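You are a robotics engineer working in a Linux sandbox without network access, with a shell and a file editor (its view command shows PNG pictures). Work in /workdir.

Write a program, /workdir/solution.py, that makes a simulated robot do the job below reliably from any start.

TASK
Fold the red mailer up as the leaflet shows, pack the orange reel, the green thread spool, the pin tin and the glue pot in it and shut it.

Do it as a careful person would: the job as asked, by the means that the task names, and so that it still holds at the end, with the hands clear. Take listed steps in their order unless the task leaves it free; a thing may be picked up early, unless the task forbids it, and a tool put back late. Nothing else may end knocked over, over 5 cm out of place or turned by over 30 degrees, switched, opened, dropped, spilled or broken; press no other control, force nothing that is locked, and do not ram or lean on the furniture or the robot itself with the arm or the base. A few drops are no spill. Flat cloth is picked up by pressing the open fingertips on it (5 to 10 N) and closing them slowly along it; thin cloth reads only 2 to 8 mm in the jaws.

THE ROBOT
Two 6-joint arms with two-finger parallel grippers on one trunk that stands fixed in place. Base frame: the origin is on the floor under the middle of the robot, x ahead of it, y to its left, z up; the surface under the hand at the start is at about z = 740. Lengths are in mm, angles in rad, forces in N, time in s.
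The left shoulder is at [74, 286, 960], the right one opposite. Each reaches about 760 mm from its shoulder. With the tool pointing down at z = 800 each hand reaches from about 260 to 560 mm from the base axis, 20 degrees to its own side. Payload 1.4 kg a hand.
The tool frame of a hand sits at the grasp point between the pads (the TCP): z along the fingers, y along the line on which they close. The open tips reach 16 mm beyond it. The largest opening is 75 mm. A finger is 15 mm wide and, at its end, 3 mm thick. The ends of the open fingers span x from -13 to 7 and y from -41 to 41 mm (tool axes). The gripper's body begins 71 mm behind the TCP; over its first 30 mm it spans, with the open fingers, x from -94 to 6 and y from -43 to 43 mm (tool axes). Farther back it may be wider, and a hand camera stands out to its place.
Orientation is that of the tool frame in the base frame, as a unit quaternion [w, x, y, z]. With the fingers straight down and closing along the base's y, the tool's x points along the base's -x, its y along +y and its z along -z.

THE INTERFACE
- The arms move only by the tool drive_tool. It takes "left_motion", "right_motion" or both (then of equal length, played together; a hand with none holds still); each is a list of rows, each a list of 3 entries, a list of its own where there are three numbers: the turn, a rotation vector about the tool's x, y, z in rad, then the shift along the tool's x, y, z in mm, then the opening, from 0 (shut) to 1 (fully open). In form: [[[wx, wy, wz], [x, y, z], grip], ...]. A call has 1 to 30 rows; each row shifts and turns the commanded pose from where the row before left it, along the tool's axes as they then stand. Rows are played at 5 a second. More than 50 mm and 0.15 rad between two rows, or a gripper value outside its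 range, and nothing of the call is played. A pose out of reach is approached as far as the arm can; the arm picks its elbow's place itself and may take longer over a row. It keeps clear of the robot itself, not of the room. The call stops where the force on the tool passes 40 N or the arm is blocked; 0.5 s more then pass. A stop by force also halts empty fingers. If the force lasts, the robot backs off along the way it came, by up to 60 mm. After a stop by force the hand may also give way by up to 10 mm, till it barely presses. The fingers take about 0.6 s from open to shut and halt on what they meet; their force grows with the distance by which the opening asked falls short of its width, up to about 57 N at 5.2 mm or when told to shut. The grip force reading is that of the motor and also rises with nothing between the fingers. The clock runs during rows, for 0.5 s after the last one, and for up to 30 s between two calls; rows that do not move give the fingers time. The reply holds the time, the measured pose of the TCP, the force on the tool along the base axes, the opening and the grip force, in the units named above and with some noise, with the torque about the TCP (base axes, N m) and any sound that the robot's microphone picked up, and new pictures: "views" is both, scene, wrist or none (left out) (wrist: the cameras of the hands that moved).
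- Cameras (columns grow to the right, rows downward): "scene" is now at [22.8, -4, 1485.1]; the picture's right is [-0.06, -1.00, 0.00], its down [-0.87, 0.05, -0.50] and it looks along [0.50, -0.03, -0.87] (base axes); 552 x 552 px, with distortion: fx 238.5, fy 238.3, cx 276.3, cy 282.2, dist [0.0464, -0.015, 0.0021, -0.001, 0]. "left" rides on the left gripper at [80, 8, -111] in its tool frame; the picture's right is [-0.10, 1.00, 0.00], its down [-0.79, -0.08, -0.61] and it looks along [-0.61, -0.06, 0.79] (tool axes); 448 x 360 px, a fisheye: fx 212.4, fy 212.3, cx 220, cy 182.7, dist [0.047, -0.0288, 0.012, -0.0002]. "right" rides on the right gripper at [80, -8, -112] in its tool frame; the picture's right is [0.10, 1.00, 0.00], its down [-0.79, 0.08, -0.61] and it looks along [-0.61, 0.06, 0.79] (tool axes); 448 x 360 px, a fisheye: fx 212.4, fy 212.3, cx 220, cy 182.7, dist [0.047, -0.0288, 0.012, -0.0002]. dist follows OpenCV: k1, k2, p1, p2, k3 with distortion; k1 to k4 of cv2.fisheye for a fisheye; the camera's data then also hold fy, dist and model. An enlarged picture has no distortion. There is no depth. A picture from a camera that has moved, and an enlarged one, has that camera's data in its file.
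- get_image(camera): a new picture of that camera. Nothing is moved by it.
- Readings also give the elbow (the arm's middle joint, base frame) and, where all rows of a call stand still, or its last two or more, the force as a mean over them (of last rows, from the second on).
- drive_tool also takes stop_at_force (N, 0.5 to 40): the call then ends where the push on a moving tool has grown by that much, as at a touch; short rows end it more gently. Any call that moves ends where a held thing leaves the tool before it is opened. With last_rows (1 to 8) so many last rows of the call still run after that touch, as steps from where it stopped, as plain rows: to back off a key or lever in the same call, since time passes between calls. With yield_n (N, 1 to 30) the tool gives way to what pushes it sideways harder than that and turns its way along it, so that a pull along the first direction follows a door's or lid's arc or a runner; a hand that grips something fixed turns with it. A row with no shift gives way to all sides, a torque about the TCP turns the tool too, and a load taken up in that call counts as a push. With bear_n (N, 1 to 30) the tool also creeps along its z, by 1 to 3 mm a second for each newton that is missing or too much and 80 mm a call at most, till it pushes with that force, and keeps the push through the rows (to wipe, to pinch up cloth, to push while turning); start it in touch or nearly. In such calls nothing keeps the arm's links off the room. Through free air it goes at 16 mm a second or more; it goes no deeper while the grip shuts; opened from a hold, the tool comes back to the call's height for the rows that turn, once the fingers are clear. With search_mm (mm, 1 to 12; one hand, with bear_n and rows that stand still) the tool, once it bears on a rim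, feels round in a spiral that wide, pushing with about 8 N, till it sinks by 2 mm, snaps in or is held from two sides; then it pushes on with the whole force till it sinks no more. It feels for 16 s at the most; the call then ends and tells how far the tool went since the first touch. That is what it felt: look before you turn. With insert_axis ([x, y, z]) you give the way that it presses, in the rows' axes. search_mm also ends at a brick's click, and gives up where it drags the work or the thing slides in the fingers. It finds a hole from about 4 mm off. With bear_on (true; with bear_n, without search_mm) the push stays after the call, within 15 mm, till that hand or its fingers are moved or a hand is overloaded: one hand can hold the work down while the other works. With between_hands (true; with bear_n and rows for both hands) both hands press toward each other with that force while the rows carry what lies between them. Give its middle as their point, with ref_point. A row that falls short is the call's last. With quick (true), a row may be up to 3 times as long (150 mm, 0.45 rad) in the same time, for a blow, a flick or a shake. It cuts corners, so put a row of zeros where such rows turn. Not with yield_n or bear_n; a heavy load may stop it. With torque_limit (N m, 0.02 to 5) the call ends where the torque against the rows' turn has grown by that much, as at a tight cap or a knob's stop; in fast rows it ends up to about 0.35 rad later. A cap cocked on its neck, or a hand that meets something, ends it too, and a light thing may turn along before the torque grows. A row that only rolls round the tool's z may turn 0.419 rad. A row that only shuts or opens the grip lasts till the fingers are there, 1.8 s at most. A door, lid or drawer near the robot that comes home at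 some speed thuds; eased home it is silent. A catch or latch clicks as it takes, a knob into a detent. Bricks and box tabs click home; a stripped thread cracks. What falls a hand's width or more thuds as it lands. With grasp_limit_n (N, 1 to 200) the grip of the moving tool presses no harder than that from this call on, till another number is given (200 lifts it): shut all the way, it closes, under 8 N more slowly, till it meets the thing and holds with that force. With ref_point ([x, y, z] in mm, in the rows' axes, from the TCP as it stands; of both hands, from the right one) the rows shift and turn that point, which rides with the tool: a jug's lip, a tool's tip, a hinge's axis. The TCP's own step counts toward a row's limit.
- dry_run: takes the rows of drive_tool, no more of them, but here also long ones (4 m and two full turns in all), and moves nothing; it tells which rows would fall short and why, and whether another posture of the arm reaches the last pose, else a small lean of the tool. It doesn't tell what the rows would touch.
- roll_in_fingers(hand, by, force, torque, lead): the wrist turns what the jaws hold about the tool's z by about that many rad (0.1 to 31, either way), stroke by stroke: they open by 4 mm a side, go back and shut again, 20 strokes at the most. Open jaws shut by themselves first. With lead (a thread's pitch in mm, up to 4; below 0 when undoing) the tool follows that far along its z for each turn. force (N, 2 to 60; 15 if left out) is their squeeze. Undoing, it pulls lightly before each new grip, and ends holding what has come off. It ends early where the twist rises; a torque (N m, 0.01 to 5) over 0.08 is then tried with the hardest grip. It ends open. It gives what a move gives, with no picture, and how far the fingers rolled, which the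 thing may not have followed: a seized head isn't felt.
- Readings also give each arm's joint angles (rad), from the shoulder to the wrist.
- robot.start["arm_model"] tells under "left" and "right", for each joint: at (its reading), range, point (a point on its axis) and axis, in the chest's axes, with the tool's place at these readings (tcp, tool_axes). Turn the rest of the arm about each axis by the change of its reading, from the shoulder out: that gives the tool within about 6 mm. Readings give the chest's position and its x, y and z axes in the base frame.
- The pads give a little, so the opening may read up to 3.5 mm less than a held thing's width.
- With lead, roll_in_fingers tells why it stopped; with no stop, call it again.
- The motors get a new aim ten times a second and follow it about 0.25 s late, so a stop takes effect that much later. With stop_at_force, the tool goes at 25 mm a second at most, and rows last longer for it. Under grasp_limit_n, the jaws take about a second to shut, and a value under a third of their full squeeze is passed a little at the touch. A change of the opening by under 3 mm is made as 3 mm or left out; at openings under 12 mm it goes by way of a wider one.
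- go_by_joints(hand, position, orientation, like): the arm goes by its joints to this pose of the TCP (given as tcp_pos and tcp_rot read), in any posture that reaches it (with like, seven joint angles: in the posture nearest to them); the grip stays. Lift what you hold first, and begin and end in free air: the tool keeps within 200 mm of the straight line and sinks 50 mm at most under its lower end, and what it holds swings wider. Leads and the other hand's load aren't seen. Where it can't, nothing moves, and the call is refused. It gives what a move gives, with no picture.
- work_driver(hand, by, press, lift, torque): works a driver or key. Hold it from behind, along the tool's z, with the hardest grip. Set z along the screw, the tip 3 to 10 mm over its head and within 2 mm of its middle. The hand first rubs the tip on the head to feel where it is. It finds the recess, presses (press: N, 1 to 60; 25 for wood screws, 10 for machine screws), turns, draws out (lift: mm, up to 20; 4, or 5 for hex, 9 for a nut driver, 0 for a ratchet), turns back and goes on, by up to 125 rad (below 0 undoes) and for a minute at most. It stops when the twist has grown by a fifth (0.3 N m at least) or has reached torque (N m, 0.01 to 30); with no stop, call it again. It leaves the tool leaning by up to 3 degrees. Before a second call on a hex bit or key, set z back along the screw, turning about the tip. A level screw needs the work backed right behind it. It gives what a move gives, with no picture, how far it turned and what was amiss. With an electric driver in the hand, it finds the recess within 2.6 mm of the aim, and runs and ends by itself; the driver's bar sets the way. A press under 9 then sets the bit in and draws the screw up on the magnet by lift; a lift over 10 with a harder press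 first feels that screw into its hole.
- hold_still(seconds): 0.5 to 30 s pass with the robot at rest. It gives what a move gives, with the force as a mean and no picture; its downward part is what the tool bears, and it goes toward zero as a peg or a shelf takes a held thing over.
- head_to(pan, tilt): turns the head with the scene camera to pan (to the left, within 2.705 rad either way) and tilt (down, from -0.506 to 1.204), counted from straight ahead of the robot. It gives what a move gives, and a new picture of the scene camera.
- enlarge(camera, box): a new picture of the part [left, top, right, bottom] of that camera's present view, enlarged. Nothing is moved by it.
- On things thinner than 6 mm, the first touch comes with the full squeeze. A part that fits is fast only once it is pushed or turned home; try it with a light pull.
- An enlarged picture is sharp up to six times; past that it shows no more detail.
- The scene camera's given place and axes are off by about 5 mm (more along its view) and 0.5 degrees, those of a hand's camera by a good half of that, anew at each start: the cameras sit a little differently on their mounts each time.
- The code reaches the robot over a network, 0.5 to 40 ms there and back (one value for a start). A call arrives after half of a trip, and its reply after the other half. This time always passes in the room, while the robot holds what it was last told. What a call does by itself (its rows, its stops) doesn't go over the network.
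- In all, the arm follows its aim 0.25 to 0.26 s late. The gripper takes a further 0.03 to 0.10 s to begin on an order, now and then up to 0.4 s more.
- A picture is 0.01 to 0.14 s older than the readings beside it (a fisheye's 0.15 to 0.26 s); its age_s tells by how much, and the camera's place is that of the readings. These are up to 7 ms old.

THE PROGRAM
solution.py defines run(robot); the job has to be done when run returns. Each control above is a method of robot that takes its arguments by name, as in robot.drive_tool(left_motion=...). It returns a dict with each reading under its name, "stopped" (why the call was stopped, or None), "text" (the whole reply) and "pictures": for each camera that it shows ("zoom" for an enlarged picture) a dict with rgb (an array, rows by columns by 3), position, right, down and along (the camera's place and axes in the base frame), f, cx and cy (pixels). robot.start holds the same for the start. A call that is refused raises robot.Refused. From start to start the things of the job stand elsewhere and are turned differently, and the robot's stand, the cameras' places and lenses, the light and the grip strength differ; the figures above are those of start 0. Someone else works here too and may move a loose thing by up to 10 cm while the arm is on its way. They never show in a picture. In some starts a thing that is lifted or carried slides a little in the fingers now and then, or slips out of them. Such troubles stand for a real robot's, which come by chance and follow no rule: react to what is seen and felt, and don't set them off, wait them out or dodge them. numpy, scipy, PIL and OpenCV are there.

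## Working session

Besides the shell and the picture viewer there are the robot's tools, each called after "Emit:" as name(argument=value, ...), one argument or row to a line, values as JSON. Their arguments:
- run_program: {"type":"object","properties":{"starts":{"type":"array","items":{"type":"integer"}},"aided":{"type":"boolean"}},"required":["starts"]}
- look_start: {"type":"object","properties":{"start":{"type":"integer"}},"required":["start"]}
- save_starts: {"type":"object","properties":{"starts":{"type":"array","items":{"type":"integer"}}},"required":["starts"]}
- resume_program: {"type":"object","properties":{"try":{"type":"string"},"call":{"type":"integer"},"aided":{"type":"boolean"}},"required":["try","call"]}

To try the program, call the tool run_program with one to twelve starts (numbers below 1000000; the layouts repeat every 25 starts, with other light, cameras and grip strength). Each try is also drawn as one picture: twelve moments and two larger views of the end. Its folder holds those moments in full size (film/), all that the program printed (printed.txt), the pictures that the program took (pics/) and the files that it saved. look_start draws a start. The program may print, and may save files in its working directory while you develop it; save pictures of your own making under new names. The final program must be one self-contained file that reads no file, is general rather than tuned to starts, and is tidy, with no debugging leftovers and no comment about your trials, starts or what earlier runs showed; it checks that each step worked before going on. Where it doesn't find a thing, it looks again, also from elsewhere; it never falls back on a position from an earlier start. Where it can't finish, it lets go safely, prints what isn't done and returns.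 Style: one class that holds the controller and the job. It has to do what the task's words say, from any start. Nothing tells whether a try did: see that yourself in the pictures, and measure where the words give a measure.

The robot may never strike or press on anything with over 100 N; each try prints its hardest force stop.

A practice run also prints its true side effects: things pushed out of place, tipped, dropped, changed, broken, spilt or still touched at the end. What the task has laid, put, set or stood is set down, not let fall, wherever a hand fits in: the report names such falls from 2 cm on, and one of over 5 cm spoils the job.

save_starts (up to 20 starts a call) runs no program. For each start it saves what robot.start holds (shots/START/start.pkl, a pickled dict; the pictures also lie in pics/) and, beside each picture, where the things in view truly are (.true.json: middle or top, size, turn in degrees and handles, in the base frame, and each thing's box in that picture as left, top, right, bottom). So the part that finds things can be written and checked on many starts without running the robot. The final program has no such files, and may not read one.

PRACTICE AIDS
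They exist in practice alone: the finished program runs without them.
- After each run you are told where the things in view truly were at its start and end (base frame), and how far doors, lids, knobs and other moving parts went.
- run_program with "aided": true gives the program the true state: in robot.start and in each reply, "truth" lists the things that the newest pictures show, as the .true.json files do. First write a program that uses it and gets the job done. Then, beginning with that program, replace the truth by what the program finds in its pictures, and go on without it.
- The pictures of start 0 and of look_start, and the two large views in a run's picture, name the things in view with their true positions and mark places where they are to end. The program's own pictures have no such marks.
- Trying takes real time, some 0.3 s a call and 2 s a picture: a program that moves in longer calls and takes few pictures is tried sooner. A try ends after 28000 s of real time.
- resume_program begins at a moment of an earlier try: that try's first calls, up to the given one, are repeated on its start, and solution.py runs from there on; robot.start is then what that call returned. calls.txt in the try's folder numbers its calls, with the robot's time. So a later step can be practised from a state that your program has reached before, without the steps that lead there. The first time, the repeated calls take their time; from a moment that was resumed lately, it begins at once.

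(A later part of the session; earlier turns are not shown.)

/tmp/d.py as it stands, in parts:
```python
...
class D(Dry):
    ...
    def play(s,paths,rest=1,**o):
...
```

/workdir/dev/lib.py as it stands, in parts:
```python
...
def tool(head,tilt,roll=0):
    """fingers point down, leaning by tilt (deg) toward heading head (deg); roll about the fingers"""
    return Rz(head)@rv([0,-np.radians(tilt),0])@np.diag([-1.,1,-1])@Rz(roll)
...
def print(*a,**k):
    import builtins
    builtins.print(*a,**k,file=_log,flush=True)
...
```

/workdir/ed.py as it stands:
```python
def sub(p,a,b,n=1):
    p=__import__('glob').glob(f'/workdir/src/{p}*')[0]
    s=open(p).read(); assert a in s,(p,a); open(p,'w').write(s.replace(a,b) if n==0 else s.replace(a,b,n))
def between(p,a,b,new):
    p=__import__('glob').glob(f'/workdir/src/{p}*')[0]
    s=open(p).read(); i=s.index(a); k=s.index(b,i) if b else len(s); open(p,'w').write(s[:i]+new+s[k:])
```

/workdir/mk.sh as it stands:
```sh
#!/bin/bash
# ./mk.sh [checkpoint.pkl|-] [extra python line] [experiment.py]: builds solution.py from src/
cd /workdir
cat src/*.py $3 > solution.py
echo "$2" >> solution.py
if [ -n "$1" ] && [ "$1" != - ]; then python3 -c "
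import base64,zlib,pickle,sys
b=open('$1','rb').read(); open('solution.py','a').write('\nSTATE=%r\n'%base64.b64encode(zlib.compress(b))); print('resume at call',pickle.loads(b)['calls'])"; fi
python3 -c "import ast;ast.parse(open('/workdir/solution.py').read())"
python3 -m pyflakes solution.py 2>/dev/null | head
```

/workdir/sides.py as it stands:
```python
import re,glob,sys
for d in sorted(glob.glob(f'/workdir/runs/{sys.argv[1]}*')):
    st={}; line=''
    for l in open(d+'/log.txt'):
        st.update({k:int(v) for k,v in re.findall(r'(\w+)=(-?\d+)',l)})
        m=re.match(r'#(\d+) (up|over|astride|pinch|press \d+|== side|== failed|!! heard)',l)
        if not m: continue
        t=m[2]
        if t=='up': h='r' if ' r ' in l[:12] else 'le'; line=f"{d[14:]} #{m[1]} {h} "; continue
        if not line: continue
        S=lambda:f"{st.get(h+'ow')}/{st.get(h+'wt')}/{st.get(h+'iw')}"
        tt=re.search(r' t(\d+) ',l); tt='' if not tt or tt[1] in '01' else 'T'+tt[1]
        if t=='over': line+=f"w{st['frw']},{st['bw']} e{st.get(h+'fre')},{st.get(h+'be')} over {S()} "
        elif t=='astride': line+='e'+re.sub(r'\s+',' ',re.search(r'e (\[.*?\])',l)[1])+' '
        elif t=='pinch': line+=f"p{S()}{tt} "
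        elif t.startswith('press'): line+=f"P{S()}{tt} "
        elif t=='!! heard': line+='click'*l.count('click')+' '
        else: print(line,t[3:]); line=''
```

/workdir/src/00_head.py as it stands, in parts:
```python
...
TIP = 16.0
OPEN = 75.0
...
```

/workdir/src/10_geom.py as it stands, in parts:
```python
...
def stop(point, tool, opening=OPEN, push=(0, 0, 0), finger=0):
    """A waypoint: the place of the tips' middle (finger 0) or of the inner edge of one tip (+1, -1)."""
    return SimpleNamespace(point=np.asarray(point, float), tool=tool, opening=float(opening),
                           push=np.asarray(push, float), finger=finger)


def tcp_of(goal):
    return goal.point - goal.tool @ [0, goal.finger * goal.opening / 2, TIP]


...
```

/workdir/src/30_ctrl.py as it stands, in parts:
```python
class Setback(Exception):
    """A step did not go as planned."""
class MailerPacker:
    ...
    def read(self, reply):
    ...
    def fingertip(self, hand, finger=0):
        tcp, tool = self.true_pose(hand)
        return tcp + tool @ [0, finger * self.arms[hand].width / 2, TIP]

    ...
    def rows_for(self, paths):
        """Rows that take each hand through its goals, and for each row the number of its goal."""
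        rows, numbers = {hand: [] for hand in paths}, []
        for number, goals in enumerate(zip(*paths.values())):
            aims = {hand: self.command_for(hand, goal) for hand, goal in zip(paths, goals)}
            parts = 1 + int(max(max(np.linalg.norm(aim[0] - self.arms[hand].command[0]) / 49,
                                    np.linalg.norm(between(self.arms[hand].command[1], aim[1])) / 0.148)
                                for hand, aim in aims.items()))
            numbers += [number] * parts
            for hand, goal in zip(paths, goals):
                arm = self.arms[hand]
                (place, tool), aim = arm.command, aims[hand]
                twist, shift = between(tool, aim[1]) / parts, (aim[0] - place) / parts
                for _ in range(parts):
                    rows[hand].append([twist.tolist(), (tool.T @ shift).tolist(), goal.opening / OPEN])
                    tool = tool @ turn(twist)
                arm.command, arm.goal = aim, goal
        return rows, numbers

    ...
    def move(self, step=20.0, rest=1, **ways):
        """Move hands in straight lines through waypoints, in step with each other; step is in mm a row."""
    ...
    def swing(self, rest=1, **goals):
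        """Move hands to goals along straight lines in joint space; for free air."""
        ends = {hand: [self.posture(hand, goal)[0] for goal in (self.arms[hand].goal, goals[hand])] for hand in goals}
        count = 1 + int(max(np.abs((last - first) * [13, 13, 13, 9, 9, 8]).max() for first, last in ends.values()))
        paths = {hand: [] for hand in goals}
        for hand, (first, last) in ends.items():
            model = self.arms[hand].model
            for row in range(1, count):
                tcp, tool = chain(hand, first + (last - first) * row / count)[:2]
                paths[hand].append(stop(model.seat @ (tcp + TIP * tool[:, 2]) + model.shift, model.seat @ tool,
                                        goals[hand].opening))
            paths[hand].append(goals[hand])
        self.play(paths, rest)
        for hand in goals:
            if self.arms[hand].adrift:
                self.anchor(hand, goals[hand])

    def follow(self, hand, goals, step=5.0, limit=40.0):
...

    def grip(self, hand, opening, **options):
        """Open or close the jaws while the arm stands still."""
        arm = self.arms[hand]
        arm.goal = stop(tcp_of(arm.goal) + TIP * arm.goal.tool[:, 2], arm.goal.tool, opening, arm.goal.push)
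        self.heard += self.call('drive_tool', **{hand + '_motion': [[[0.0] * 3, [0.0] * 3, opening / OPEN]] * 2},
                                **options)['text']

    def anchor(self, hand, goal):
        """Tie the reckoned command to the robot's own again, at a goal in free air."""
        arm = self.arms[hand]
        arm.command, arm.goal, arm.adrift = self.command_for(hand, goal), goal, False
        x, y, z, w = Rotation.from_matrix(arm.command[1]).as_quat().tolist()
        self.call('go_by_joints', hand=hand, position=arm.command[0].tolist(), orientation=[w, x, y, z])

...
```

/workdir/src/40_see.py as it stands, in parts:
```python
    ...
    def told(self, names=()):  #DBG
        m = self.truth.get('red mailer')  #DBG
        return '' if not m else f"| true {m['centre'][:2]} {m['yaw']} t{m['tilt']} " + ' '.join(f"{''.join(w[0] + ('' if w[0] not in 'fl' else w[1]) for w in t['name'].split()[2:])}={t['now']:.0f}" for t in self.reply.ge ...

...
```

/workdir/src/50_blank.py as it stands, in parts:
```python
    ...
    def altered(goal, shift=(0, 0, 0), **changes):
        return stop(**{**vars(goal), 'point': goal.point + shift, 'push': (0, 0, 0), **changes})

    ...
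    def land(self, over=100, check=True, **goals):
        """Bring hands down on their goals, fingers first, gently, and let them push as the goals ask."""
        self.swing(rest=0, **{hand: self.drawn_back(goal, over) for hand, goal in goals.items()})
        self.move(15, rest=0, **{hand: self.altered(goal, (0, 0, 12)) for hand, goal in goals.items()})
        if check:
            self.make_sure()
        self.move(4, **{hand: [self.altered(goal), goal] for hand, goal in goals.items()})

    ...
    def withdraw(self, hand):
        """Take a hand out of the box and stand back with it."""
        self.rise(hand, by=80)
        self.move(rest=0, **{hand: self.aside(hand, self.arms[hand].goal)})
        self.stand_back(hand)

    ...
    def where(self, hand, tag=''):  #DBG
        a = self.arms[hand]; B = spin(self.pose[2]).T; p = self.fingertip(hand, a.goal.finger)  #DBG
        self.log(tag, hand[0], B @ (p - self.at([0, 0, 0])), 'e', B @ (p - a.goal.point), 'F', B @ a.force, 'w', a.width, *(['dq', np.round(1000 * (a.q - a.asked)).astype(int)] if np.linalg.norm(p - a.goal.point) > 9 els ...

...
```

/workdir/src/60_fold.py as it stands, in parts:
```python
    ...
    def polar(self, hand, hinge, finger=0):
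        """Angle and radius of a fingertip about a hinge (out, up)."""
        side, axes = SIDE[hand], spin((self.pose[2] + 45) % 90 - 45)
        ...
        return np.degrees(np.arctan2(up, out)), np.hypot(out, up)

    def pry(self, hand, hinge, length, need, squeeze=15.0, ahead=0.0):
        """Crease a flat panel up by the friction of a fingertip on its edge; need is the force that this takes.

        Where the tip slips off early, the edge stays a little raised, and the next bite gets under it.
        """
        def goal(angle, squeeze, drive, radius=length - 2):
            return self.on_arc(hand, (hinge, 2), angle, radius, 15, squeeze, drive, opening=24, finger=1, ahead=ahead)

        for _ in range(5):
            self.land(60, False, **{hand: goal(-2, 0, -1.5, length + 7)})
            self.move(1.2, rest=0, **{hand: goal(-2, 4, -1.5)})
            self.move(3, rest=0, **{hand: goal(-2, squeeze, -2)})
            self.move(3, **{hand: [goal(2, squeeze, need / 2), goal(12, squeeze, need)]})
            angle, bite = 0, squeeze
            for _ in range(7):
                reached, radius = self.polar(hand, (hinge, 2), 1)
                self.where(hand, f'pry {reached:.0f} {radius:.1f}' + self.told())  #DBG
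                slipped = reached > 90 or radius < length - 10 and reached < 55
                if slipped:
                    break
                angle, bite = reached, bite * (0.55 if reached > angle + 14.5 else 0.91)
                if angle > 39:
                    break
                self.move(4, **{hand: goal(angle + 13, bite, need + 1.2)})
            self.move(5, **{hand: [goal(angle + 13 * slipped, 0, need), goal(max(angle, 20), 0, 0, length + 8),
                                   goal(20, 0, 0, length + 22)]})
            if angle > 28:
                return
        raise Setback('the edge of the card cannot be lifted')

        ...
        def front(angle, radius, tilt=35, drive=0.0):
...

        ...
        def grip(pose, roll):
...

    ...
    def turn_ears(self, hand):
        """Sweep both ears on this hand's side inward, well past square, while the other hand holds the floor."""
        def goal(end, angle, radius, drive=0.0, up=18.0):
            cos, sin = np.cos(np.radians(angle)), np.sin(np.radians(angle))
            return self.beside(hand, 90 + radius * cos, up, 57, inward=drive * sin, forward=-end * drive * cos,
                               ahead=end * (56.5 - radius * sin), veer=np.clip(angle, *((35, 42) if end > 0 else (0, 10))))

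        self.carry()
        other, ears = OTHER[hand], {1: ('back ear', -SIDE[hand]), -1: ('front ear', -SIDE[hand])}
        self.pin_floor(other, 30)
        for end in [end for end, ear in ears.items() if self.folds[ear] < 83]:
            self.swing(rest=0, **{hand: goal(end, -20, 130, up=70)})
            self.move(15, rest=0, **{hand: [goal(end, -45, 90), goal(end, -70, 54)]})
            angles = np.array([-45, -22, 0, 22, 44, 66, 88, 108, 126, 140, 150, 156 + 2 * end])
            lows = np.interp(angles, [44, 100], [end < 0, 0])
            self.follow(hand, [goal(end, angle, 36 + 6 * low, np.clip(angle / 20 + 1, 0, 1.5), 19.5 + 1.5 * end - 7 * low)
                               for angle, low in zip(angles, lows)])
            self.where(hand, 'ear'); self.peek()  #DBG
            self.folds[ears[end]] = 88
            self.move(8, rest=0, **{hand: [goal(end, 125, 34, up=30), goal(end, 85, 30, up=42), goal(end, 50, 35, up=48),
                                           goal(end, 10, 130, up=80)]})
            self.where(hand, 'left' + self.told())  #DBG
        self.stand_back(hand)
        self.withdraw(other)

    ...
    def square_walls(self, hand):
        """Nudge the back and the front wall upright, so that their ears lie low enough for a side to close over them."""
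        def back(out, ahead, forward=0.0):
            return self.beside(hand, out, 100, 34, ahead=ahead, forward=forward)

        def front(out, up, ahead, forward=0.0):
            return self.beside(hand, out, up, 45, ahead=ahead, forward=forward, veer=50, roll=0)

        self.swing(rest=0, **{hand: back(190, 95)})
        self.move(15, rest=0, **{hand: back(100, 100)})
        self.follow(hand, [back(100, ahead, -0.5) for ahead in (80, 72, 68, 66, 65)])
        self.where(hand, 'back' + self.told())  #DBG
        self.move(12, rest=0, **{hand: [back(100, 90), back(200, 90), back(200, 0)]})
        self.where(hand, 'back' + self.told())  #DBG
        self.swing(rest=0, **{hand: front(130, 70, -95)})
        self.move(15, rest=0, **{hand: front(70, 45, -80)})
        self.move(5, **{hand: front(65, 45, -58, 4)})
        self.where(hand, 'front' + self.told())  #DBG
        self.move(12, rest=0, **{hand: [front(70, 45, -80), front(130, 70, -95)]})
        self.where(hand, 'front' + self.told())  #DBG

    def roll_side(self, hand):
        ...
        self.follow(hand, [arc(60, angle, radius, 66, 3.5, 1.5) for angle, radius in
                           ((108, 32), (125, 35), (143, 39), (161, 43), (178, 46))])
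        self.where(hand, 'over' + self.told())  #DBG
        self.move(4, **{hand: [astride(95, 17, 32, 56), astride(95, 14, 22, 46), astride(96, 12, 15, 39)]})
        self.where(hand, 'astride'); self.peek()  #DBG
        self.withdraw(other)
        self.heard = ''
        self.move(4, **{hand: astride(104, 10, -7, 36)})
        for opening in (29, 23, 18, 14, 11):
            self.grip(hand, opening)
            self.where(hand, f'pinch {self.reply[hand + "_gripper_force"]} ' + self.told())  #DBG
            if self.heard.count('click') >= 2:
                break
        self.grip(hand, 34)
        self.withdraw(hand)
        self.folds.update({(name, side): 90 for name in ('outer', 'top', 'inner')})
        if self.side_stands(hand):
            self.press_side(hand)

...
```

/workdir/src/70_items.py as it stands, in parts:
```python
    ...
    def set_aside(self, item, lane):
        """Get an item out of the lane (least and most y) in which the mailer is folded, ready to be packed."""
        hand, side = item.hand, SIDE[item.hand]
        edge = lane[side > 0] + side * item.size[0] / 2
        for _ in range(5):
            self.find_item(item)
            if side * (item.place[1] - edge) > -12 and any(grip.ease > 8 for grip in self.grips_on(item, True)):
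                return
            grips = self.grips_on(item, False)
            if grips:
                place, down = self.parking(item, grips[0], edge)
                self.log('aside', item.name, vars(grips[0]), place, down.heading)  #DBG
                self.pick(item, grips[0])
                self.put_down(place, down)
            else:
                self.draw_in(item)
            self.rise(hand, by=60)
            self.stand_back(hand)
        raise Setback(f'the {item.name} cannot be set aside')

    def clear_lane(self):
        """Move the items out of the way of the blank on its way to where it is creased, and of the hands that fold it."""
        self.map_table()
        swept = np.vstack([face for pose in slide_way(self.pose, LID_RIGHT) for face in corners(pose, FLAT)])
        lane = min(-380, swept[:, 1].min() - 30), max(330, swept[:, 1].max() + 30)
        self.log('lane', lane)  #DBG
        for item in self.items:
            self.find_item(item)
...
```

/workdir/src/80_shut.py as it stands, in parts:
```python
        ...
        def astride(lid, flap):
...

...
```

Emit:
resume_program(
  try="076_start20",
  call=373,
  aided=true,
)

```text
start 20: the program ran to its end; ended at 677 s after 6 calls; force stops 0; side effects: kit box right side is still touched; kit box right inner is still touched; picture: runs/077_start20/film.png
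truly, at the start (base frame, mm): red mailer middle [521.0, 46.0, 741.0], turned 146.0 degrees; orange reel middle [313.0, 358.0, 748.0], turned 40.0 degrees; red mailer inside top [519.0, 42.0, 743.0], turned 146.0 degrees; green thread spool middle [298.0, 229.0, 753.0], turned -120.0 degrees; pin tin middle [404.0, -301.0, 748.0], turned -32.0 degrees; glue pot middle [549.0, -244.0, 753.0], turned 87.0 degrees; red mailer right inner wall middle [366.0, 151.0, 741.0], turned to 0.0 degrees (shut 90.0, open 0.0); red mailer right wall top middle [392.0, 133.0, 741.0], turned to 0.0 degrees (shut 90.0, open 0.0); red mailer right outer wall middle [419.0, 115.0, 741.0], turned to -0.0 degrees (shut 90.0, open 0.0); red mailer right back ear middle [379.0, 40.0, 741.0], turned to 0.0 degrees (shut 90.0, open 0.0); red mailer right lid wing middle [339.0, -38.0, 741.0], turned to 0.0 degrees (shut 90.0, open 0.0); red mailer right front ear middle [474.0, 180.0, 741.0], turned to -0.0 degrees (shut 90.0, open 0.0); red mailer tuck flap middle [380.0, -162.0, 741.0], turned to -0.0 degrees (shut 90.0, open 0.0); red mailer back wall middle [473.0, -26.0, 741.0], turned to -0.0 degrees (shut 90.0, open 0.0); red mailer lid middle [425.0, -95.0, 741.0], turned to -0.0 degrees (shut 90.0, open 0.0); red mailer front wall middle [569.0, 117.0, 741.0], turned to 0.0 degrees (shut 90.0, open 0.0)
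truly, at the end (base frame, mm): red mailer middle [419.0, 8.0, 741.0], turned -89.0 degrees; orange reel middle [313.0, 358.0, 748.0], turned 40.0 degrees; red mailer inside top [423.0, 8.0, 743.0], turned -89.0 degrees; green thread spool middle [422.0, 344.0, 753.0], turned -45.0 degrees; pin tin middle [407.0, -407.0, 748.0], turned -90.0 degrees; glue pot middle [513.0, -408.0, 753.0], turned 87.0 degrees; red mailer right inner wall middle [420.0, -71.0, 775.0], turned to 89.4 degrees (shut 90.0, open 0.0); red mailer right outer wall middle [421.0, -86.0, 771.0], turned to 88.5 degrees (shut 90.0, open 0.0); red mailer right front ear middle [389.0, -83.0, 770.0], turned to 89.4 degrees (shut 90.0, open 0.0); red mailer right wall top middle [421.0, -84.0, 802.0], turned to 72.3 degrees (shut 90.0, open 0.0); red mailer right back ear middle [453.0, -82.0, 771.0], turned to 89.3 degrees (shut 90.0, open 0.0); red mailer front wall middle [362.0, 7.0, 771.0], turned to 89.7 degrees (shut 90.0, open 0.0); red mailer back wall middle [477.0, 9.0, 771.0], turned to 87.4 degrees (shut 90.0, open 0.0); red mailer right lid wing middle [481.0, -95.0, 856.0], turned to 0.3 degrees (shut 90.0, open 0.0); red mailer lid middle [480.0, 9.0, 855.0], turned to 1.2 degrees (shut 90.0, open 0.0); red mailer left front ear middle [386.0, 97.0, 770.0], turned to 89.7 degrees (shut 90.0, open 0.0)
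truly, parts that move: red mailer right inner wall turns from 90 (shut) to 0 (open) degrees: 0 at the start, -0.7 to 110 on the way, 89.4 at the end; red mailer right wall top turns from 90 (shut) to 0 (open) degrees: 0 at the start, -0.2 to 99 on the way, 72.3 at the end; red mailer right outer wall turns from 90 (shut) to 0 (open) degrees: -0 at the start, -0 to 90.5 on the way, 88.5 at the end; red mailer right back ear turns from 90 (shut) to 0 (open) degrees: 0 at the start, -60.6 to 163.8 on the way, 89.3 at the end; red mailer right lid wing turns from 90 (shut) to 0 (open) degrees: 0 at the start, 0 to 0.4 on the way, 0.3 at the end; red mailer right front ear turns from 90 (shut) to 0 (open) degrees: -0 at the start, -36 to 163.9 on the way, 89.4 at the end; red mailer tuck flap turns from 90 (shut) to 0 (open) degrees: -0 at the start, -0 to 58.3 on the way, 22.6 at the end; red mailer back wall turns from 90 (shut) to 0 (open) degrees: -0 at the start, -0 to 158.3 on the way, 87.4 at the end
7 9.5 29.3 [] {'right outer wall': 90.4, 'right inner wall': 108.1, 'right front ear': 89.9, 'right wall top': 72.0, 'right back ear': 90.0} [418.0, 14.0, 742.0] 0
4 9.5 29.8 [] {'right outer wall': 90.4, 'right inner wall': 108.2, 'right front ear': 89.9, 'right wall top': 71.9, 'right back ear': 90.0} [419.0, 14.0, 742.0] 0
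0 8.7 51.2 [] {'right outer wall': 90.4, 'right inner wall': 109.0, 'right front ear': 89.9, 'right wall top': 71.2, 'right back ear': 89.9} [419.0, 16.0, 742.0] 0
0 8.7 50.8 [] {'right outer wall': 90.4, 'right inner wall': 109.1, 'right front ear': 89.9, 'right wall top': 71.1, 'right back ear': 89.9} [419.0, 16.0, 742.0] 0
15 16.0 5.1 [] {'right inner wall': 103.4, 'right outer wall': 90.4, 'right front ear': 89.9, 'right wall top': 70.1, 'right back ear': 90.0} [419.0, 13.0, 742.0] 0
30 30.0 0.6 [] {'right inner wall': 89.4, 'right outer wall': 88.5, 'right front ear': 89.4, 'right wall top': 72.3, 'right back ear': 89.3} [419.0, 8.0, 741.0] 0
```

```bash
cd /workdir && for r in 03 04 05 06 070 071 072 073 074 075; do python3 sides.py $r 2>/dev/null | grep ' p[0-9]' | sed 's/ over [0-9/]*//; s/ e\[[^]]*\]//' | cut -c1-200; done
```

```text
(no output)
```

```bash
cd /workdir && grep -h "pinch\|heard" runs/076_start{4,8,10,15,19,25,13,3}/log.txt | sed 's/  */ /g; s/\[ /[/g; s/\.0\([],}) ]\)/\1/g; s/\. / /g; s/\.\]/]/g; s/ true//; s/ dq.*//; s/ \(lebe\|lefre\|bw\|frw\|tfl\)=[0-9]*//g' | grep -v "^#[0-9]* pinch.* w [12][4-9]\|w 2[0-9]" | cut -c1-190 | head -70
```

```text
#420 !! heard: click, click
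#420 pinch 15 | [414, 13] -89 t0 row=90 riw=98 rfre=90 rwt=82 rbe=90 r [76.8 4.6 14.1] e [-9.3 9.6 6.3] F [1.7 -1.4 1 ] w 10.5
#514 pinch 4.5 | [419, 0] -90 t0 leow=90 leiw=110 lewt=69 riw=94 l [-76.3 3.8 13.1] e [9.9 8.8 5.3] F [0.3 0.2 0.4] w 12.6
#515 pinch 8.5 | [419, -1] -90 t0 leow=90 leiw=111 lewt=69 riw=94 l [-76.8 4.1 13.1] e [9.3 9.1 5.3] F [-0.6 -0.7 1.7] w 10.9
#459 pinch 5.7 | [418, 16] -89 t0 row=90 riw=108 rfre=92 rwt=69 rbe=91 r [73.9 6.8 17.4] e [-12.2 11.8 9.6] F [0.7 0.4 0 ] w 12.9
#461 !! heard: click, click
#519 pinch 5 | [428, 9] -89 t0 leow=90 leiw=109 lewt=69 riw=97 l [-79 14.9 10.5] e [7.1 19.9 2.7] F [0 0.6 0.7] w 13.4
#520 pinch 4.2 | [428, 7] -89 t0 leow=90 leiw=110 lewt=70 riw=97 l [-79.7 15.4 10.5] e [6.5 20.4 2.7] F [0.2 -0.4 1.2] w 11.2
#531 !! heard: click, click
#520 pinch 5.6 | [418, 14] -90 t0 row=90 riw=109 rfre=90 rwt=69 rbe=90 r [77.7 4.3 14.4] e [-8.4 9.3 6.6] F [1.1 -1 0.6] w 13.2
#521 pinch 13.9 | [419, 17] -90 t0 row=90 riw=102 rfre=90 rwt=79 rbe=90 r [75.6 5.1 14.6] e [-10.5 10.1 6.8] F [0.2 -0.1 0.9] w 10.2
#533 !! heard: click, click
#614 pinch 9.8 | [421, 8] -92 t0 leow=90 leiw=110 lewt=70 riw=96 l [-81.9 1.6 11.5] e [4.3 6.6 3.7] F [-3.6 -1.8 3.4] w 12.4
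#615 pinch 9.6 | [421, 8] -92 t0 leow=90 leiw=110 lewt=70 riw=96 l [-81.9 1.6 11.5] e [4.3 6.6 3.7] F [-2.5 -1.7 2.4] w 12.4
#410 pinch 3.4 | [417, 20] -89 t0 row=90 riw=108 rfre=91 rwt=68 rbe=91 r [71.6 3.8 12.6] e [-14.5 8.8 4.8] F [0.7 -0.2 0.5] w 13.7
#411 pinch 2.7 | [417, 22] -89 t0 row=90 riw=107 rfre=90 rwt=74 rbe=90 r [71.5 3.8 12.6] e [-14.6 8.8 4.8] F [-0.8 0.5 0.2] w 10.1
#423 !! heard: click, click
#493 pinch 4.3 | [421, -3] -89 t0 leow=90 leiw=108 lewt=69 riw=96 l [-76.1 4.1 13.6] e [10.1 9.1 5.8] F [-0.6 0.2 1.1] w 13.7
#494 pinch 4.9 | [421, -4] -89 t1 leow=90 leiw=110 lewt=68 riw=96 l [-75.6 4.4 13.7] e [10.6 9.4 5.9] F [-1.3 -0.9 0 ] w 11.5
#389 pinch 4 | [415, 8] -89 t1 row=90 riw=109 rfre=91 rwt=69 rbe=91 r [78.2 3.8 14.5] e [-7.9 8.8 6.7] F [0.1 -1.4 0.8] w 13
#390 pinch 1.9 | [415, 9] -89 t1 row=90 riw=102 rfre=90 rwt=78 rbe=90 r [78.1 3.8 14.5] e [-8 8.8 6.7] F [-0 -0.3 -0.3] w 10.4
#401 !! heard: click, click
#483 pinch 3.6 | [420, -2] -90 t1 leow=90 leiw=109 lewt=69 riw=96 l [-78.3 4.2 13.4] e [7.9 9.2 5.6] F [1 0.6 0.3] w 13.4
#484 pinch 5.1 | [420, -3] -90 t1 leow=90 leiw=110 lewt=70 riw=96 l [-78.3 4.2 13.4] e [7.9 9.2 5.6] F [0 0.1 0.2] w 11.2
#439 pinch 4 | [411, 7] -89 t0 row=90 riw=110 rfre=90 rwt=69 rbe=90 r [80.6 2 11 ] e [-5.6 7 3.2] F [-1.3 0.6 0 ] w 13.2
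#440 pinch 7.8 | [411, 8] -89 t0 row=90 riw=110 rfre=90 rwt=70 rbe=90 r [80.6 2 11 ] e [-5.5 7 3.1] F [0.4 -0.4 0 ] w 11.5
#535 pinch 3.8 | [419, -9] -90 t0 leow=90 leiw=108 lewt=72 riw=107 l [-73.1 6.1 16.2] e [13 11.1 8.4] F [-0.6 0.5 -0.2] w 10.6
#436 pinch 4.7 | [413, 18] -88 t1 row=90 riw=110 rfre=91 rwt=69 rbe=90 li=4 r [73 3.4 14.5] e [-13.1 8.4 6.7] F [0.3 -0.1 0.4] w 11.6
#439 pinch 1.4 | [417, 5] -89 t1 riw=72 rfre=91 row=90 rwt=89 rbe=90 r [74.3 1.7 12 ] e [-11.9 6.7 4.2] F [0.8 -0.4 -0.2] w 30.4
#442 pinch 4.5 | [418, 14] -89 t1 row=90 rfre=91 riw=108 rwt=69 rbe=90 r [72.4 3.7 13.2] e [-13.7 8.7 5.4] F [1 0.2 0.3] w 13.2
#443 pinch 5.1 | [418, 15] -89 t1 row=90 rfre=91 riw=110 rwt=68 rbe=90 r [72.8 4.5 13.3] e [-13.4 9.5 5.5] F [0.8 -0.1 -0.2] w 11.2
```

```bash
cd /workdir && cat > ex/p1.py <<'EOF'

def run(robot):
    def tell(r, tag):
        t = {x['name']: x for x in r.get('truth') or []}
        print(tag, r['right_opening'], r['right_gripper_force'], r['right_tcp_pos'], r['right_contact_force'], [l[:60] for l in r['text'].split('\n') if 'heard' in l or 'stopped' in l], {k[17:]: round(v['now'], 1) for k, v in t.items() if 'now' in v and 'right' in k and abs(v['now']) > 1 and 'ear' not in k}, t.get('red mailer', {}).get('centre'), t.get('red mailer', {}).get('tilt'))
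    Z = [0, 0, 0]
    tell(robot.drive_tool(right_motion=[[Z, Z, 0]] * 2, views='scene', grasp_limit_n=6), 'shut')
    for i in range(8):
        tell(robot.drive_tool(right_motion=[[Z, [0, 0, 4], 0], [Z, Z, 0]], views='scene'), 'down')
    for o in (15, 30):
        r = robot.drive_tool(right_motion=[[[0, 0, 0], [0, 0, 0], o / 75]] * 2, views='scene')
        tell(r, o)
EOF
./mk.sh - "" ex/p1.py
```

```text
(no output)
```

Emit:
resume_program(
  try="076_start20",
  call=373,
  aided=true,
)

```text
start 20: the program ran to its end; ended at 682 s after 11 calls; force stops 0; side effects: kit box is still touched; picture: runs/078_start20/film.png
truly, at the start (base frame, mm): red mailer middle [521.0, 46.0, 741.0], turned 146.0 degrees; orange reel middle [313.0, 358.0, 748.0], turned 40.0 degrees; red mailer inside top [519.0, 42.0, 743.0], turned 146.0 degrees; green thread spool middle [298.0, 229.0, 753.0], turned -120.0 degrees; pin tin middle [404.0, -301.0, 748.0], turned -32.0 degrees; glue pot middle [549.0, -244.0, 753.0], turned 87.0 degrees; red mailer right inner wall middle [366.0, 151.0, 741.0], turned to 0.0 degrees (shut 90.0, open 0.0); red mailer right wall top middle [392.0, 133.0, 741.0], turned to 0.0 degrees (shut 90.0, open 0.0); red mailer right outer wall middle [419.0, 115.0, 741.0], turned to -0.0 degrees (shut 90.0, open 0.0); red mailer right back ear middle [379.0, 40.0, 741.0], turned to 0.0 degrees (shut 90.0, open 0.0); red mailer right lid wing middle [339.0, -38.0, 741.0], turned to 0.0 degrees (shut 90.0, open 0.0); red mailer right front ear middle [474.0, 180.0, 741.0], turned to -0.0 degrees (shut 90.0, open 0.0); red mailer tuck flap middle [380.0, -162.0, 741.0], turned to -0.0 degrees (shut 90.0, open 0.0);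 red mailer back wall middle [473.0, -26.0, 741.0], turned to -0.0 degrees (shut 90.0, open 0.0); red mailer lid middle [425.0, -95.0, 741.0], turned to -0.0 degrees (shut 90.0, open 0.0); red mailer front wall middle [569.0, 117.0, 741.0], turned to 0.0 degrees (shut 90.0, open 0.0)
truly, at the end (base frame, mm): red mailer middle [440.0, 23.0, 741.0], turned -89.0 degrees; orange reel middle [313.0, 358.0, 748.0], turned 40.0 degrees; red mailer inside top [444.0, 23.0, 743.0], turned -89.0 degrees; green thread spool middle [422.0, 344.0, 753.0], turned -45.0 degrees; glue pot middle [513.0, -408.0, 753.0], turned 87.0 degrees; red mailer right outer wall middle [442.0, -71.0, 771.0], turned to 89.6 degrees (shut 90.0, open 0.0); red mailer right front ear middle [410.0, -68.0, 770.0], turned to 89.5 degrees (shut 90.0, open 0.0); red mailer right wall top middle [441.0, -68.0, 801.0], turned to 80.1 degrees (shut 90.0, open 0.0); red mailer front wall middle [383.0, 21.0, 771.0], turned to 89.8 degrees (shut 90.0, open 0.0); red mailer back wall middle [497.0, 24.0, 771.0], turned to 88.5 degrees (shut 90.0, open 0.0); red mailer right lid wing middle [500.0, -80.0, 856.0], turned to 0.3 degrees (shut 90.0, open 0.0); red mailer lid middle [498.0, 24.0, 855.0], turned to 1.1 degrees (shut 90.0, open 0.0); red mailer left front ear middle [406.0, 112.0, 770.0], turned to 89.7 degrees (shut 90.0, open 0.0); red mailer left back ear middle [470.0, 116.0, 770.0], turned to 84.6 degrees (shut 90.0, open 0.0); red mailer tuck flap middle [489.0, 24.0, 934.0], turned to 22.7 degrees (shut 90.0, open 0.0); red mailer left outer wall middle [437.0, 146.0, 742.0], turned to 0.0 degrees (shut 90.0, open 0.0)
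truly, parts that move: red mailer right inner wall turns from 90 (shut) to 0 (open) degrees: 0 at the start, 0 to 110 on the way, 99.1 at the end; red mailer right wall top turns from 90 (shut) to 0 (open) degrees: 0 at the start, 0 to 80.1 on the way, 80.1 at the end; red mailer right outer wall turns from 90 (shut) to 0 (open) degrees: -0 at the start, -0 to 90.4 on the way, 89.6 at the end; red mailer right back ear turns from 90 (shut) to 0 (open) degrees: 0 at the start, 0 to 0 on the way, 0 at the end; red mailer right lid wing turns from 90 (shut) to 0 (open) degrees: 0 at the start, 0 to 0.3 on the way, 0.3 at the end; red mailer right front ear turns from 90 (shut) to 0 (open) degrees: -0 at the start, -0 to 90 on the way, 89.5 at the end; red mailer tuck flap turns from 90 (shut) to 0 (open) degrees: -0 at the start, -0 to 22.7 on the way, 22.7 at the end; red mailer back wall turns from 90 (shut) to 0 (open) degrees: -0 at the start, -0 to 88.5 on the way, 88.5 at the end
shut 9.9 5.4 [404.1, -57.8, 778.2] [0.9, 0.7, 0.4] ['heard: click, click'] {'outer wall': 90.4, 'inner wall': 100.5, 'wall top': 79.9} [419.0, 14.0, 742.0] 0
down 9.9 6.0 [404.6, -58.7, 778.1] [-1.0, -0.6, 1.3] [] {'outer wall': 90.4, 'inner wall': 100.5, 'wall top': 79.9} [419.0, 14.0, 742.0] 0
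down 9.9 5.9 [404.9, -59.2, 777.7] [-4.1, -3.3, 2.8] [] {'outer wall': 90.4, 'inner wall': 100.5, 'wall top': 79.9} [419.0, 14.0, 742.0] 0
down 10.3 6.8 [405.6, -59.2, 775.8] [-5.7, -3.4, 5.0] [] {'outer wall': 90.4, 'inner wall': 100.5, 'wall top': 79.9} [419.0, 14.0, 741.0] 0
down 10.3 6.3 [408.0, -58.4, 775.4] [-5.6, -4.4, 6.8] [] {'outer wall': 90.4, 'inner wall': 100.5, 'wall top': 79.9} [421.0, 16.0, 741.0] 0
down 9.9 5.5 [412.3, -56.4, 775.0] [-6.3, -3.0, 7.8] [] {'outer wall': 90.4, 'inner wall': 100.5, 'wall top': 79.9} [426.0, 18.0, 741.0] 0
down 9.9 5.9 [415.9, -55.7, 774.3] [-6.8, -3.0, 8.0] [] {'outer wall': 90.4, 'inner wall': 100.5, 'wall top': 79.9} [429.0, 19.0, 741.0] 0
down 9.9 6.3 [418.9, -55.0, 772.9] [-6.9, -3.4, 10.0] [] {'outer wall': 90.4, 'inner wall': 100.5, 'wall top': 79.9} [431.0, 19.0, 741.0] 0
down 9.9 5.6 [424.6, -53.9, 771.3] [-6.6, -3.4, 8.6] [] {'outer wall': 90.4, 'inner wall': 100.5, 'wall top': 79.9} [437.0, 21.0, 741.0] 0
15 14.8 0.1 [425.6, -54.1, 770.4] [-7.3, -3.3, 9.0] [] {'outer wall': 89.6, 'inner wall': 99.1, 'wall top': 80.1} [437.0, 20.0, 741.0] 0
30 29.6 0.0 [427.7, -57.6, 770.8] [-6.7, -2.2, 9.2] [] {'outer wall': 89.6, 'inner wall': 99.1, 'wall top': 80.1} [440.0, 23.0, 741.0] 0
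```

```bash
cd /workdir && cat > /tmp/e1.py <<'EOF'
exec(open('/workdir/ed.py').read())
between('30', "    def grip(self, hand", "    def anchor(", '''    def grip(self, hand, opening, **options):
        """Open or close the jaws while the arm stands still."""
        goal = self.arms[hand].goal
        self.play({hand: [stop(tcp_of(goal) + TIP * goal.tool[:, 2], goal.tool, opening, goal.push)]}, **options)

''')
sub('30', "rows[hand].append([twist.tolist(), (tool.T @ shift).tolist(), goal.opening / OPEN])",
 "rows[hand].append([twist.round(9).tolist(), (tool.T @ shift).round(7).tolist(), goal.opening / OPEN])")
sub('30', """        for hand in goals:
            if self.arms[hand].adrift:
                self.anchor(hand, goals[hand])
""", """        for hand, goal in goals.items():
            if rest and np.linalg.norm(self.fingertip(hand, goal.finger) - goal.point) > 9: self.where(hand, '!! astray')  #DBG
            if self.arms[hand].adrift or rest and np.linalg.norm(self.fingertip(hand, goal.finger) - goal.point) > 9:
                self.anchor(hand, goal)
""")
between('60', "        for _ in range(5):\n            self.land(60, False, **{hand: goal(-2, 0, -1.5, length + 7)})", "        raise Setback('the edge of the card", '''        for _ in range(5):
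            self.land(60, False, **{hand: goal(-2, 0, -1.5, length + 14)})
            self.move(3, rest=0, **{hand: goal(-2, 1, -1.5, length + 5)})
            self.move(1.2, rest=0, **{hand: goal(-2, 4, -1.5)})
            self.move(3, rest=0, **{hand: goal(-2, squeeze, -2)})
            self.move(3, **{hand: [goal(2, squeeze, need / 2), goal(12, squeeze, need)]})
            angle, bite, stride = 0, squeeze, 13
            for _ in range(8):
                reached, radius = self.polar(hand, (hinge, 2), 1)
                self.where(hand, f'pry {reached:.0f} {radius:.1f}' + self.told())  #DBG
                slipped = reached > 90 or radius < length - 10 and reached < 55
                if slipped:
                    break
                stride += 3 * (reached < angle + 6)
                angle, bite = reached, bite * (0.55 if reached > angle + 14.5 else 0.91)
                if angle > 39:
                    break
                self.move(4, **{hand: goal(angle + stride, bite, need + 1.2)})
            self.move(5, **{hand: [goal(angle + 13 * slipped, 0, need), goal(max(angle, 20), 0, 0, length + 8),
                                   goal(20, 0, 0, length + 22)]})
            if angle > 39:
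                return
''')
sub('60', "[goal(end, -45, 90), goal(end, -70, 54)]})", "[goal(end, -45, 90), goal(end, -62, 78)]})\n            self.move(7, rest=0, **{hand: goal(end, -67 - 3 * end, 62 - 8 * end)})")
sub('60', """        self.move(15, rest=0, **{hand: front(70, 45, -80)})
""", """        self.move(12, rest=0, **{hand: [front(112, 43, -92), front(70, 43, -86)]})
""")
between('60', "        for opening in (29, 23, 18, 14, 11):", "        self.withdraw(hand)\n        self.folds.update({(name, side): 90 for name in ('outer'", '''        for opening in (29, 23, 18):
            self.grip(hand, opening)
            self.where(hand, f'pinch {self.reply[hand + "_gripper_force"]} ' + self.told())  #DBG
        for squeeze, press in ((6, 0), (7, 4), (5, 6), (10, 8), (7, 8), (14, 10)):
            self.move(4, **{hand: astride(97, 12, -7, 15)})
            self.grip(hand, 0, grasp_limit_n=squeeze)
            self.where(hand, f'pinch {self.reply[hand + "_gripper_force"]} ' + self.told())  #DBG
            if press and self.heard.count('click') < 2:
                self.move(3, **{hand: self.altered(self.arms[hand].goal, (0, 0, -4), push=(0, 0, -press))})
                self.where(hand, f'pinch {self.reply[hand + "_gripper_force"]} ' + self.told())  #DBG
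            self.grip(hand, 15, grasp_limit_n=200)
            if self.heard.count('click') >= 2:
                break
        self.grip(hand, 34)
''')
EOF
python3 /tmp/e1.py; grep -h -A1 "alone" runs/076_start*/log.txt | grep -v "alone\|^--" | sed 's/  */ /g' | cut -c1-200; grep -h "sight" runs/076_start*/log.txt | cut -c1-150
```

```text
#204 | true [406.0, 18.0] 178.0 t0 frw=151 rfre=-43 lefre=-43
#243 | true [411.0, 14.0] -177.0 t0 frw=159 rfre=-70 lefre=-70
#197 | true [393.0, 1.0] -177.0 t0 frw=151 rfre=-45 lefre=-45
#248 | true [403.0, 19.0] 179.0 t0 frw=159 rfre=-69 lefre=-69
#223 | true [401.0, 13.0] 178.0 t0 frw=154 rfre=-53 lefre=-53
#202 | true [410.0, 11.0] -179.0 t0 frw=151 rfre=-45 lefre=-45
#185 | true [403.0, 12.0] 177.0 t0 frw=149 rfre=-36 lefre=-36
#231 | true [406.0, 7.0] 179.0 t0 frw=149 rfre=-36 lefre=-36
#254 | true [406.0, 13.0] -179.0 t0 frw=155 rfre=-58 lefre=-58
#194 | true [400.0, 12.0] 176.0 t0 frw=152 rfre=-45 lefre=-45
#233 | true [408.0, 7.0] -180.0 t0 frw=159 rfre=-70 lefre=-70
#250 | true [401.0, 8.0] -178.0 t0 frw=150 rfre=-38 lefre=-38
#8 sight left [-3.7  7.7  2.9] [0.3 0.1 1.1] 119 0.98
#14 sight left [-0.6  7.4 -1.6] [ 0.4  0.3 -0.1] 193 0.92
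#17 sight left [-1.9  5.4  0.2] [ 0.2  0.  -0. ] 119 1.0
#23 sight left [  1.8  70.5 -49.9] [-15.9  -0.4  -2.9] 29 0.72
#28 sight right [-0.7  2.3 -0.7] [-0.6  1.1 -0.6] 112 0.98
#42 sight right [-5.6  6.3 -2.9] [ 0.3 -0.3 -0.4] 67 0.99
#44 sight right [-4.4  6.8  0.2] [-0.1 -0.4 -0.3] 222 0.94
#8 sight left [ 92.4  42.7 -55.2] [-10.4  14.2  -8.7] 36 0.62
#11 sight left [ 1.4 -2.5  7.2] [ 3.4 -1.5 -1.6] 106 1.0
#16 sight left [-8.3 -1.5  3.3] [ 0.9 -1.5 -0.4] 67 1.0
#22 sight left [-83.8   0.1 144.6] [ 14.2 -13.4   2.9] 55 0.81
#43 sight right [-6.6  3.8 -0.2] [ 0.4  0.1 -0.6] 103 0.99
#22 sight left [-10.4 -10.7  -0.4] [-0.6  0.4  0.3] 50 0.98
#41 sight right [-12.7 -17.8  -2.3] [0.9 0.4 0.2] 90 0.99
#22 sight left [ 31.  127.7 -86.2] [-28.1  -3.  -15.5] 57 0.75
#27 sight right [ -3.  -18.3  -1.3] [ 2.3  0.7 -0.4] 85 1.0
#42 sight right [-0.2 -9.6  3. ] [-0.2  1.5  0.2] 46 1.0
#8 sight left [-3.  -5.5 -4.4] [-0.9 -3.2 -1.2] 87 1.0
#17 sight left [-2.1 -3.4  0.2] [ 0.7 -0.4 -0.1] 97 1.0
#23 sight left [170.3 108.8 -12.7] [-13.8  24.2 -17.9] 38 0.84
#42 sight right [ 3.1 -3.  -0.7] [0.2 0.1 0.2] 94 1.0
#8 sight left [13.1 15.9 11.1] [ 2.3 -1.4 -1.5] 78 0.99
#11 sight left [14.  16.8 13.3] [ 3.   0.  -0.8] 94 0.99
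#23 sight left [4.7 7.6 2.5] [ 0.2 -0.2  0.2] 48 0.89
#28 sight right [18.1  7.2 -1.6] [-1.6  3.8 -1.9] 92 1.0
#42 sight right [ 57.6 -43.5 -39.7] [12.8  3.7 10. ] 33 0.87
#8 sight left [ 1.   0.9 -0.9] [4.6 0.  1.8] 35 1.0
#11 sight left [-6.2  2.6  5.8] [4.7 2.7 2.9] 94 0.97
#16 sight left [-1.3  9.6  2.8] [ 0.2 -0.2 -0.5] 73 1.0
#18 sight left [-2.5 11.5  0. ] [ 0.1 -0.7 -0.6] 78 1.0
#22 sight left [-123.3  246.  -118.5] [-19.1 -16.   -8.1] 88 0.94
#41 sight right [-2.2  7.1 -1.3] [0.3 0.1 0.2] 83 1.0
#52 sight left [ 0.9 -2.1  8.6] [ 0.2  0.5 -0.2] 59 1.0
#55 sight left [2.  0.6 1.8] [-0.2  0.2  0.2] 95 1.0
#60 sight left [0.3 2.6 3.8] [ 0.1  0.2 -0.5] 73 1.0
#62 sight left [-1.7  4.   0.3] [ 0.4 -0.5 -0.6] 84 1.0
#66 sight left [-2.6  1.3 -0.4] [ 0.4 -0.7  0.1] 40 1.0
#85 sight right [-2.4  1.4 -0.3] [ 0.3  0.  -0.1] 80 0.98
#8 sight left [-8.7  3.5 -6.9] [-2.4  0.   3.2] 101 1.0
#22 sight left [-0.   2.4  0.4] [-0.2  0.4  0.3] 52 0.93
#42 sight right [-0.8  1.6 -0.3] [ 0.  -0.1 -0.1] 61 1.0
#8 sight left [-15.8   7.1   7.5] [-0.7 -2.1 -0.8] 119 0.98
#11 sight left [-11.7  10.7  -1.7] [-0.  -0.3  0.8] 107 0.95
#17 sight left [-7.9  4.4  1.4] [0.4 0.2 0.5] 104 1.0
#24 sight left [-5.5  3.  -0.6] [-0.1  0.3  0.5] 69 0.97
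#43 sight right [-10.4 -23.  -15.9] [ 7.5 -0.8  0.5] 105 0.83
#22 sight left [251.3  22.5 -12.8] [ -2.7  44.6 -26.4] 25 0.6
#41 sight right [-0.2  5.3 -1.6] [ 1.2  0.  -0.2] 67 1.0
#8 sight left [-12.7   0.2   2.4] [ 1.  -2.3  0.9] 87 0.98
#11 sight left [-7.1  4.6 -0.3] [0.2 0.3 0.3] 95 0.96
#18 sight left [-8.2  1.9 -2.3] [ 0.3 -0.4  0. ] 105 0.99
#22 sight left [-11.    6.9   2. ] [-0.3  0.3  0.1] 51 0.96
#41 sight right [-8.5  0.3  1.1] [0.2 0.1 0.1] 85 0.99
#22 sight left [ 6.5 -3.2  2. ] [-0.3  0.3 -0.5] 78 0.98
#27 sight right [  5.5 -11.9   3.3] [-0.7  0.5  1.8] 73 0.97
#30 sight right [-53.2 -54.6 128.8] [-9.   2.1 -2.9] 92 0.6
#42 sight right [ 0.6 -8.2  0.1] [ 0.5  0.7 -0.5] 46 0.98
```

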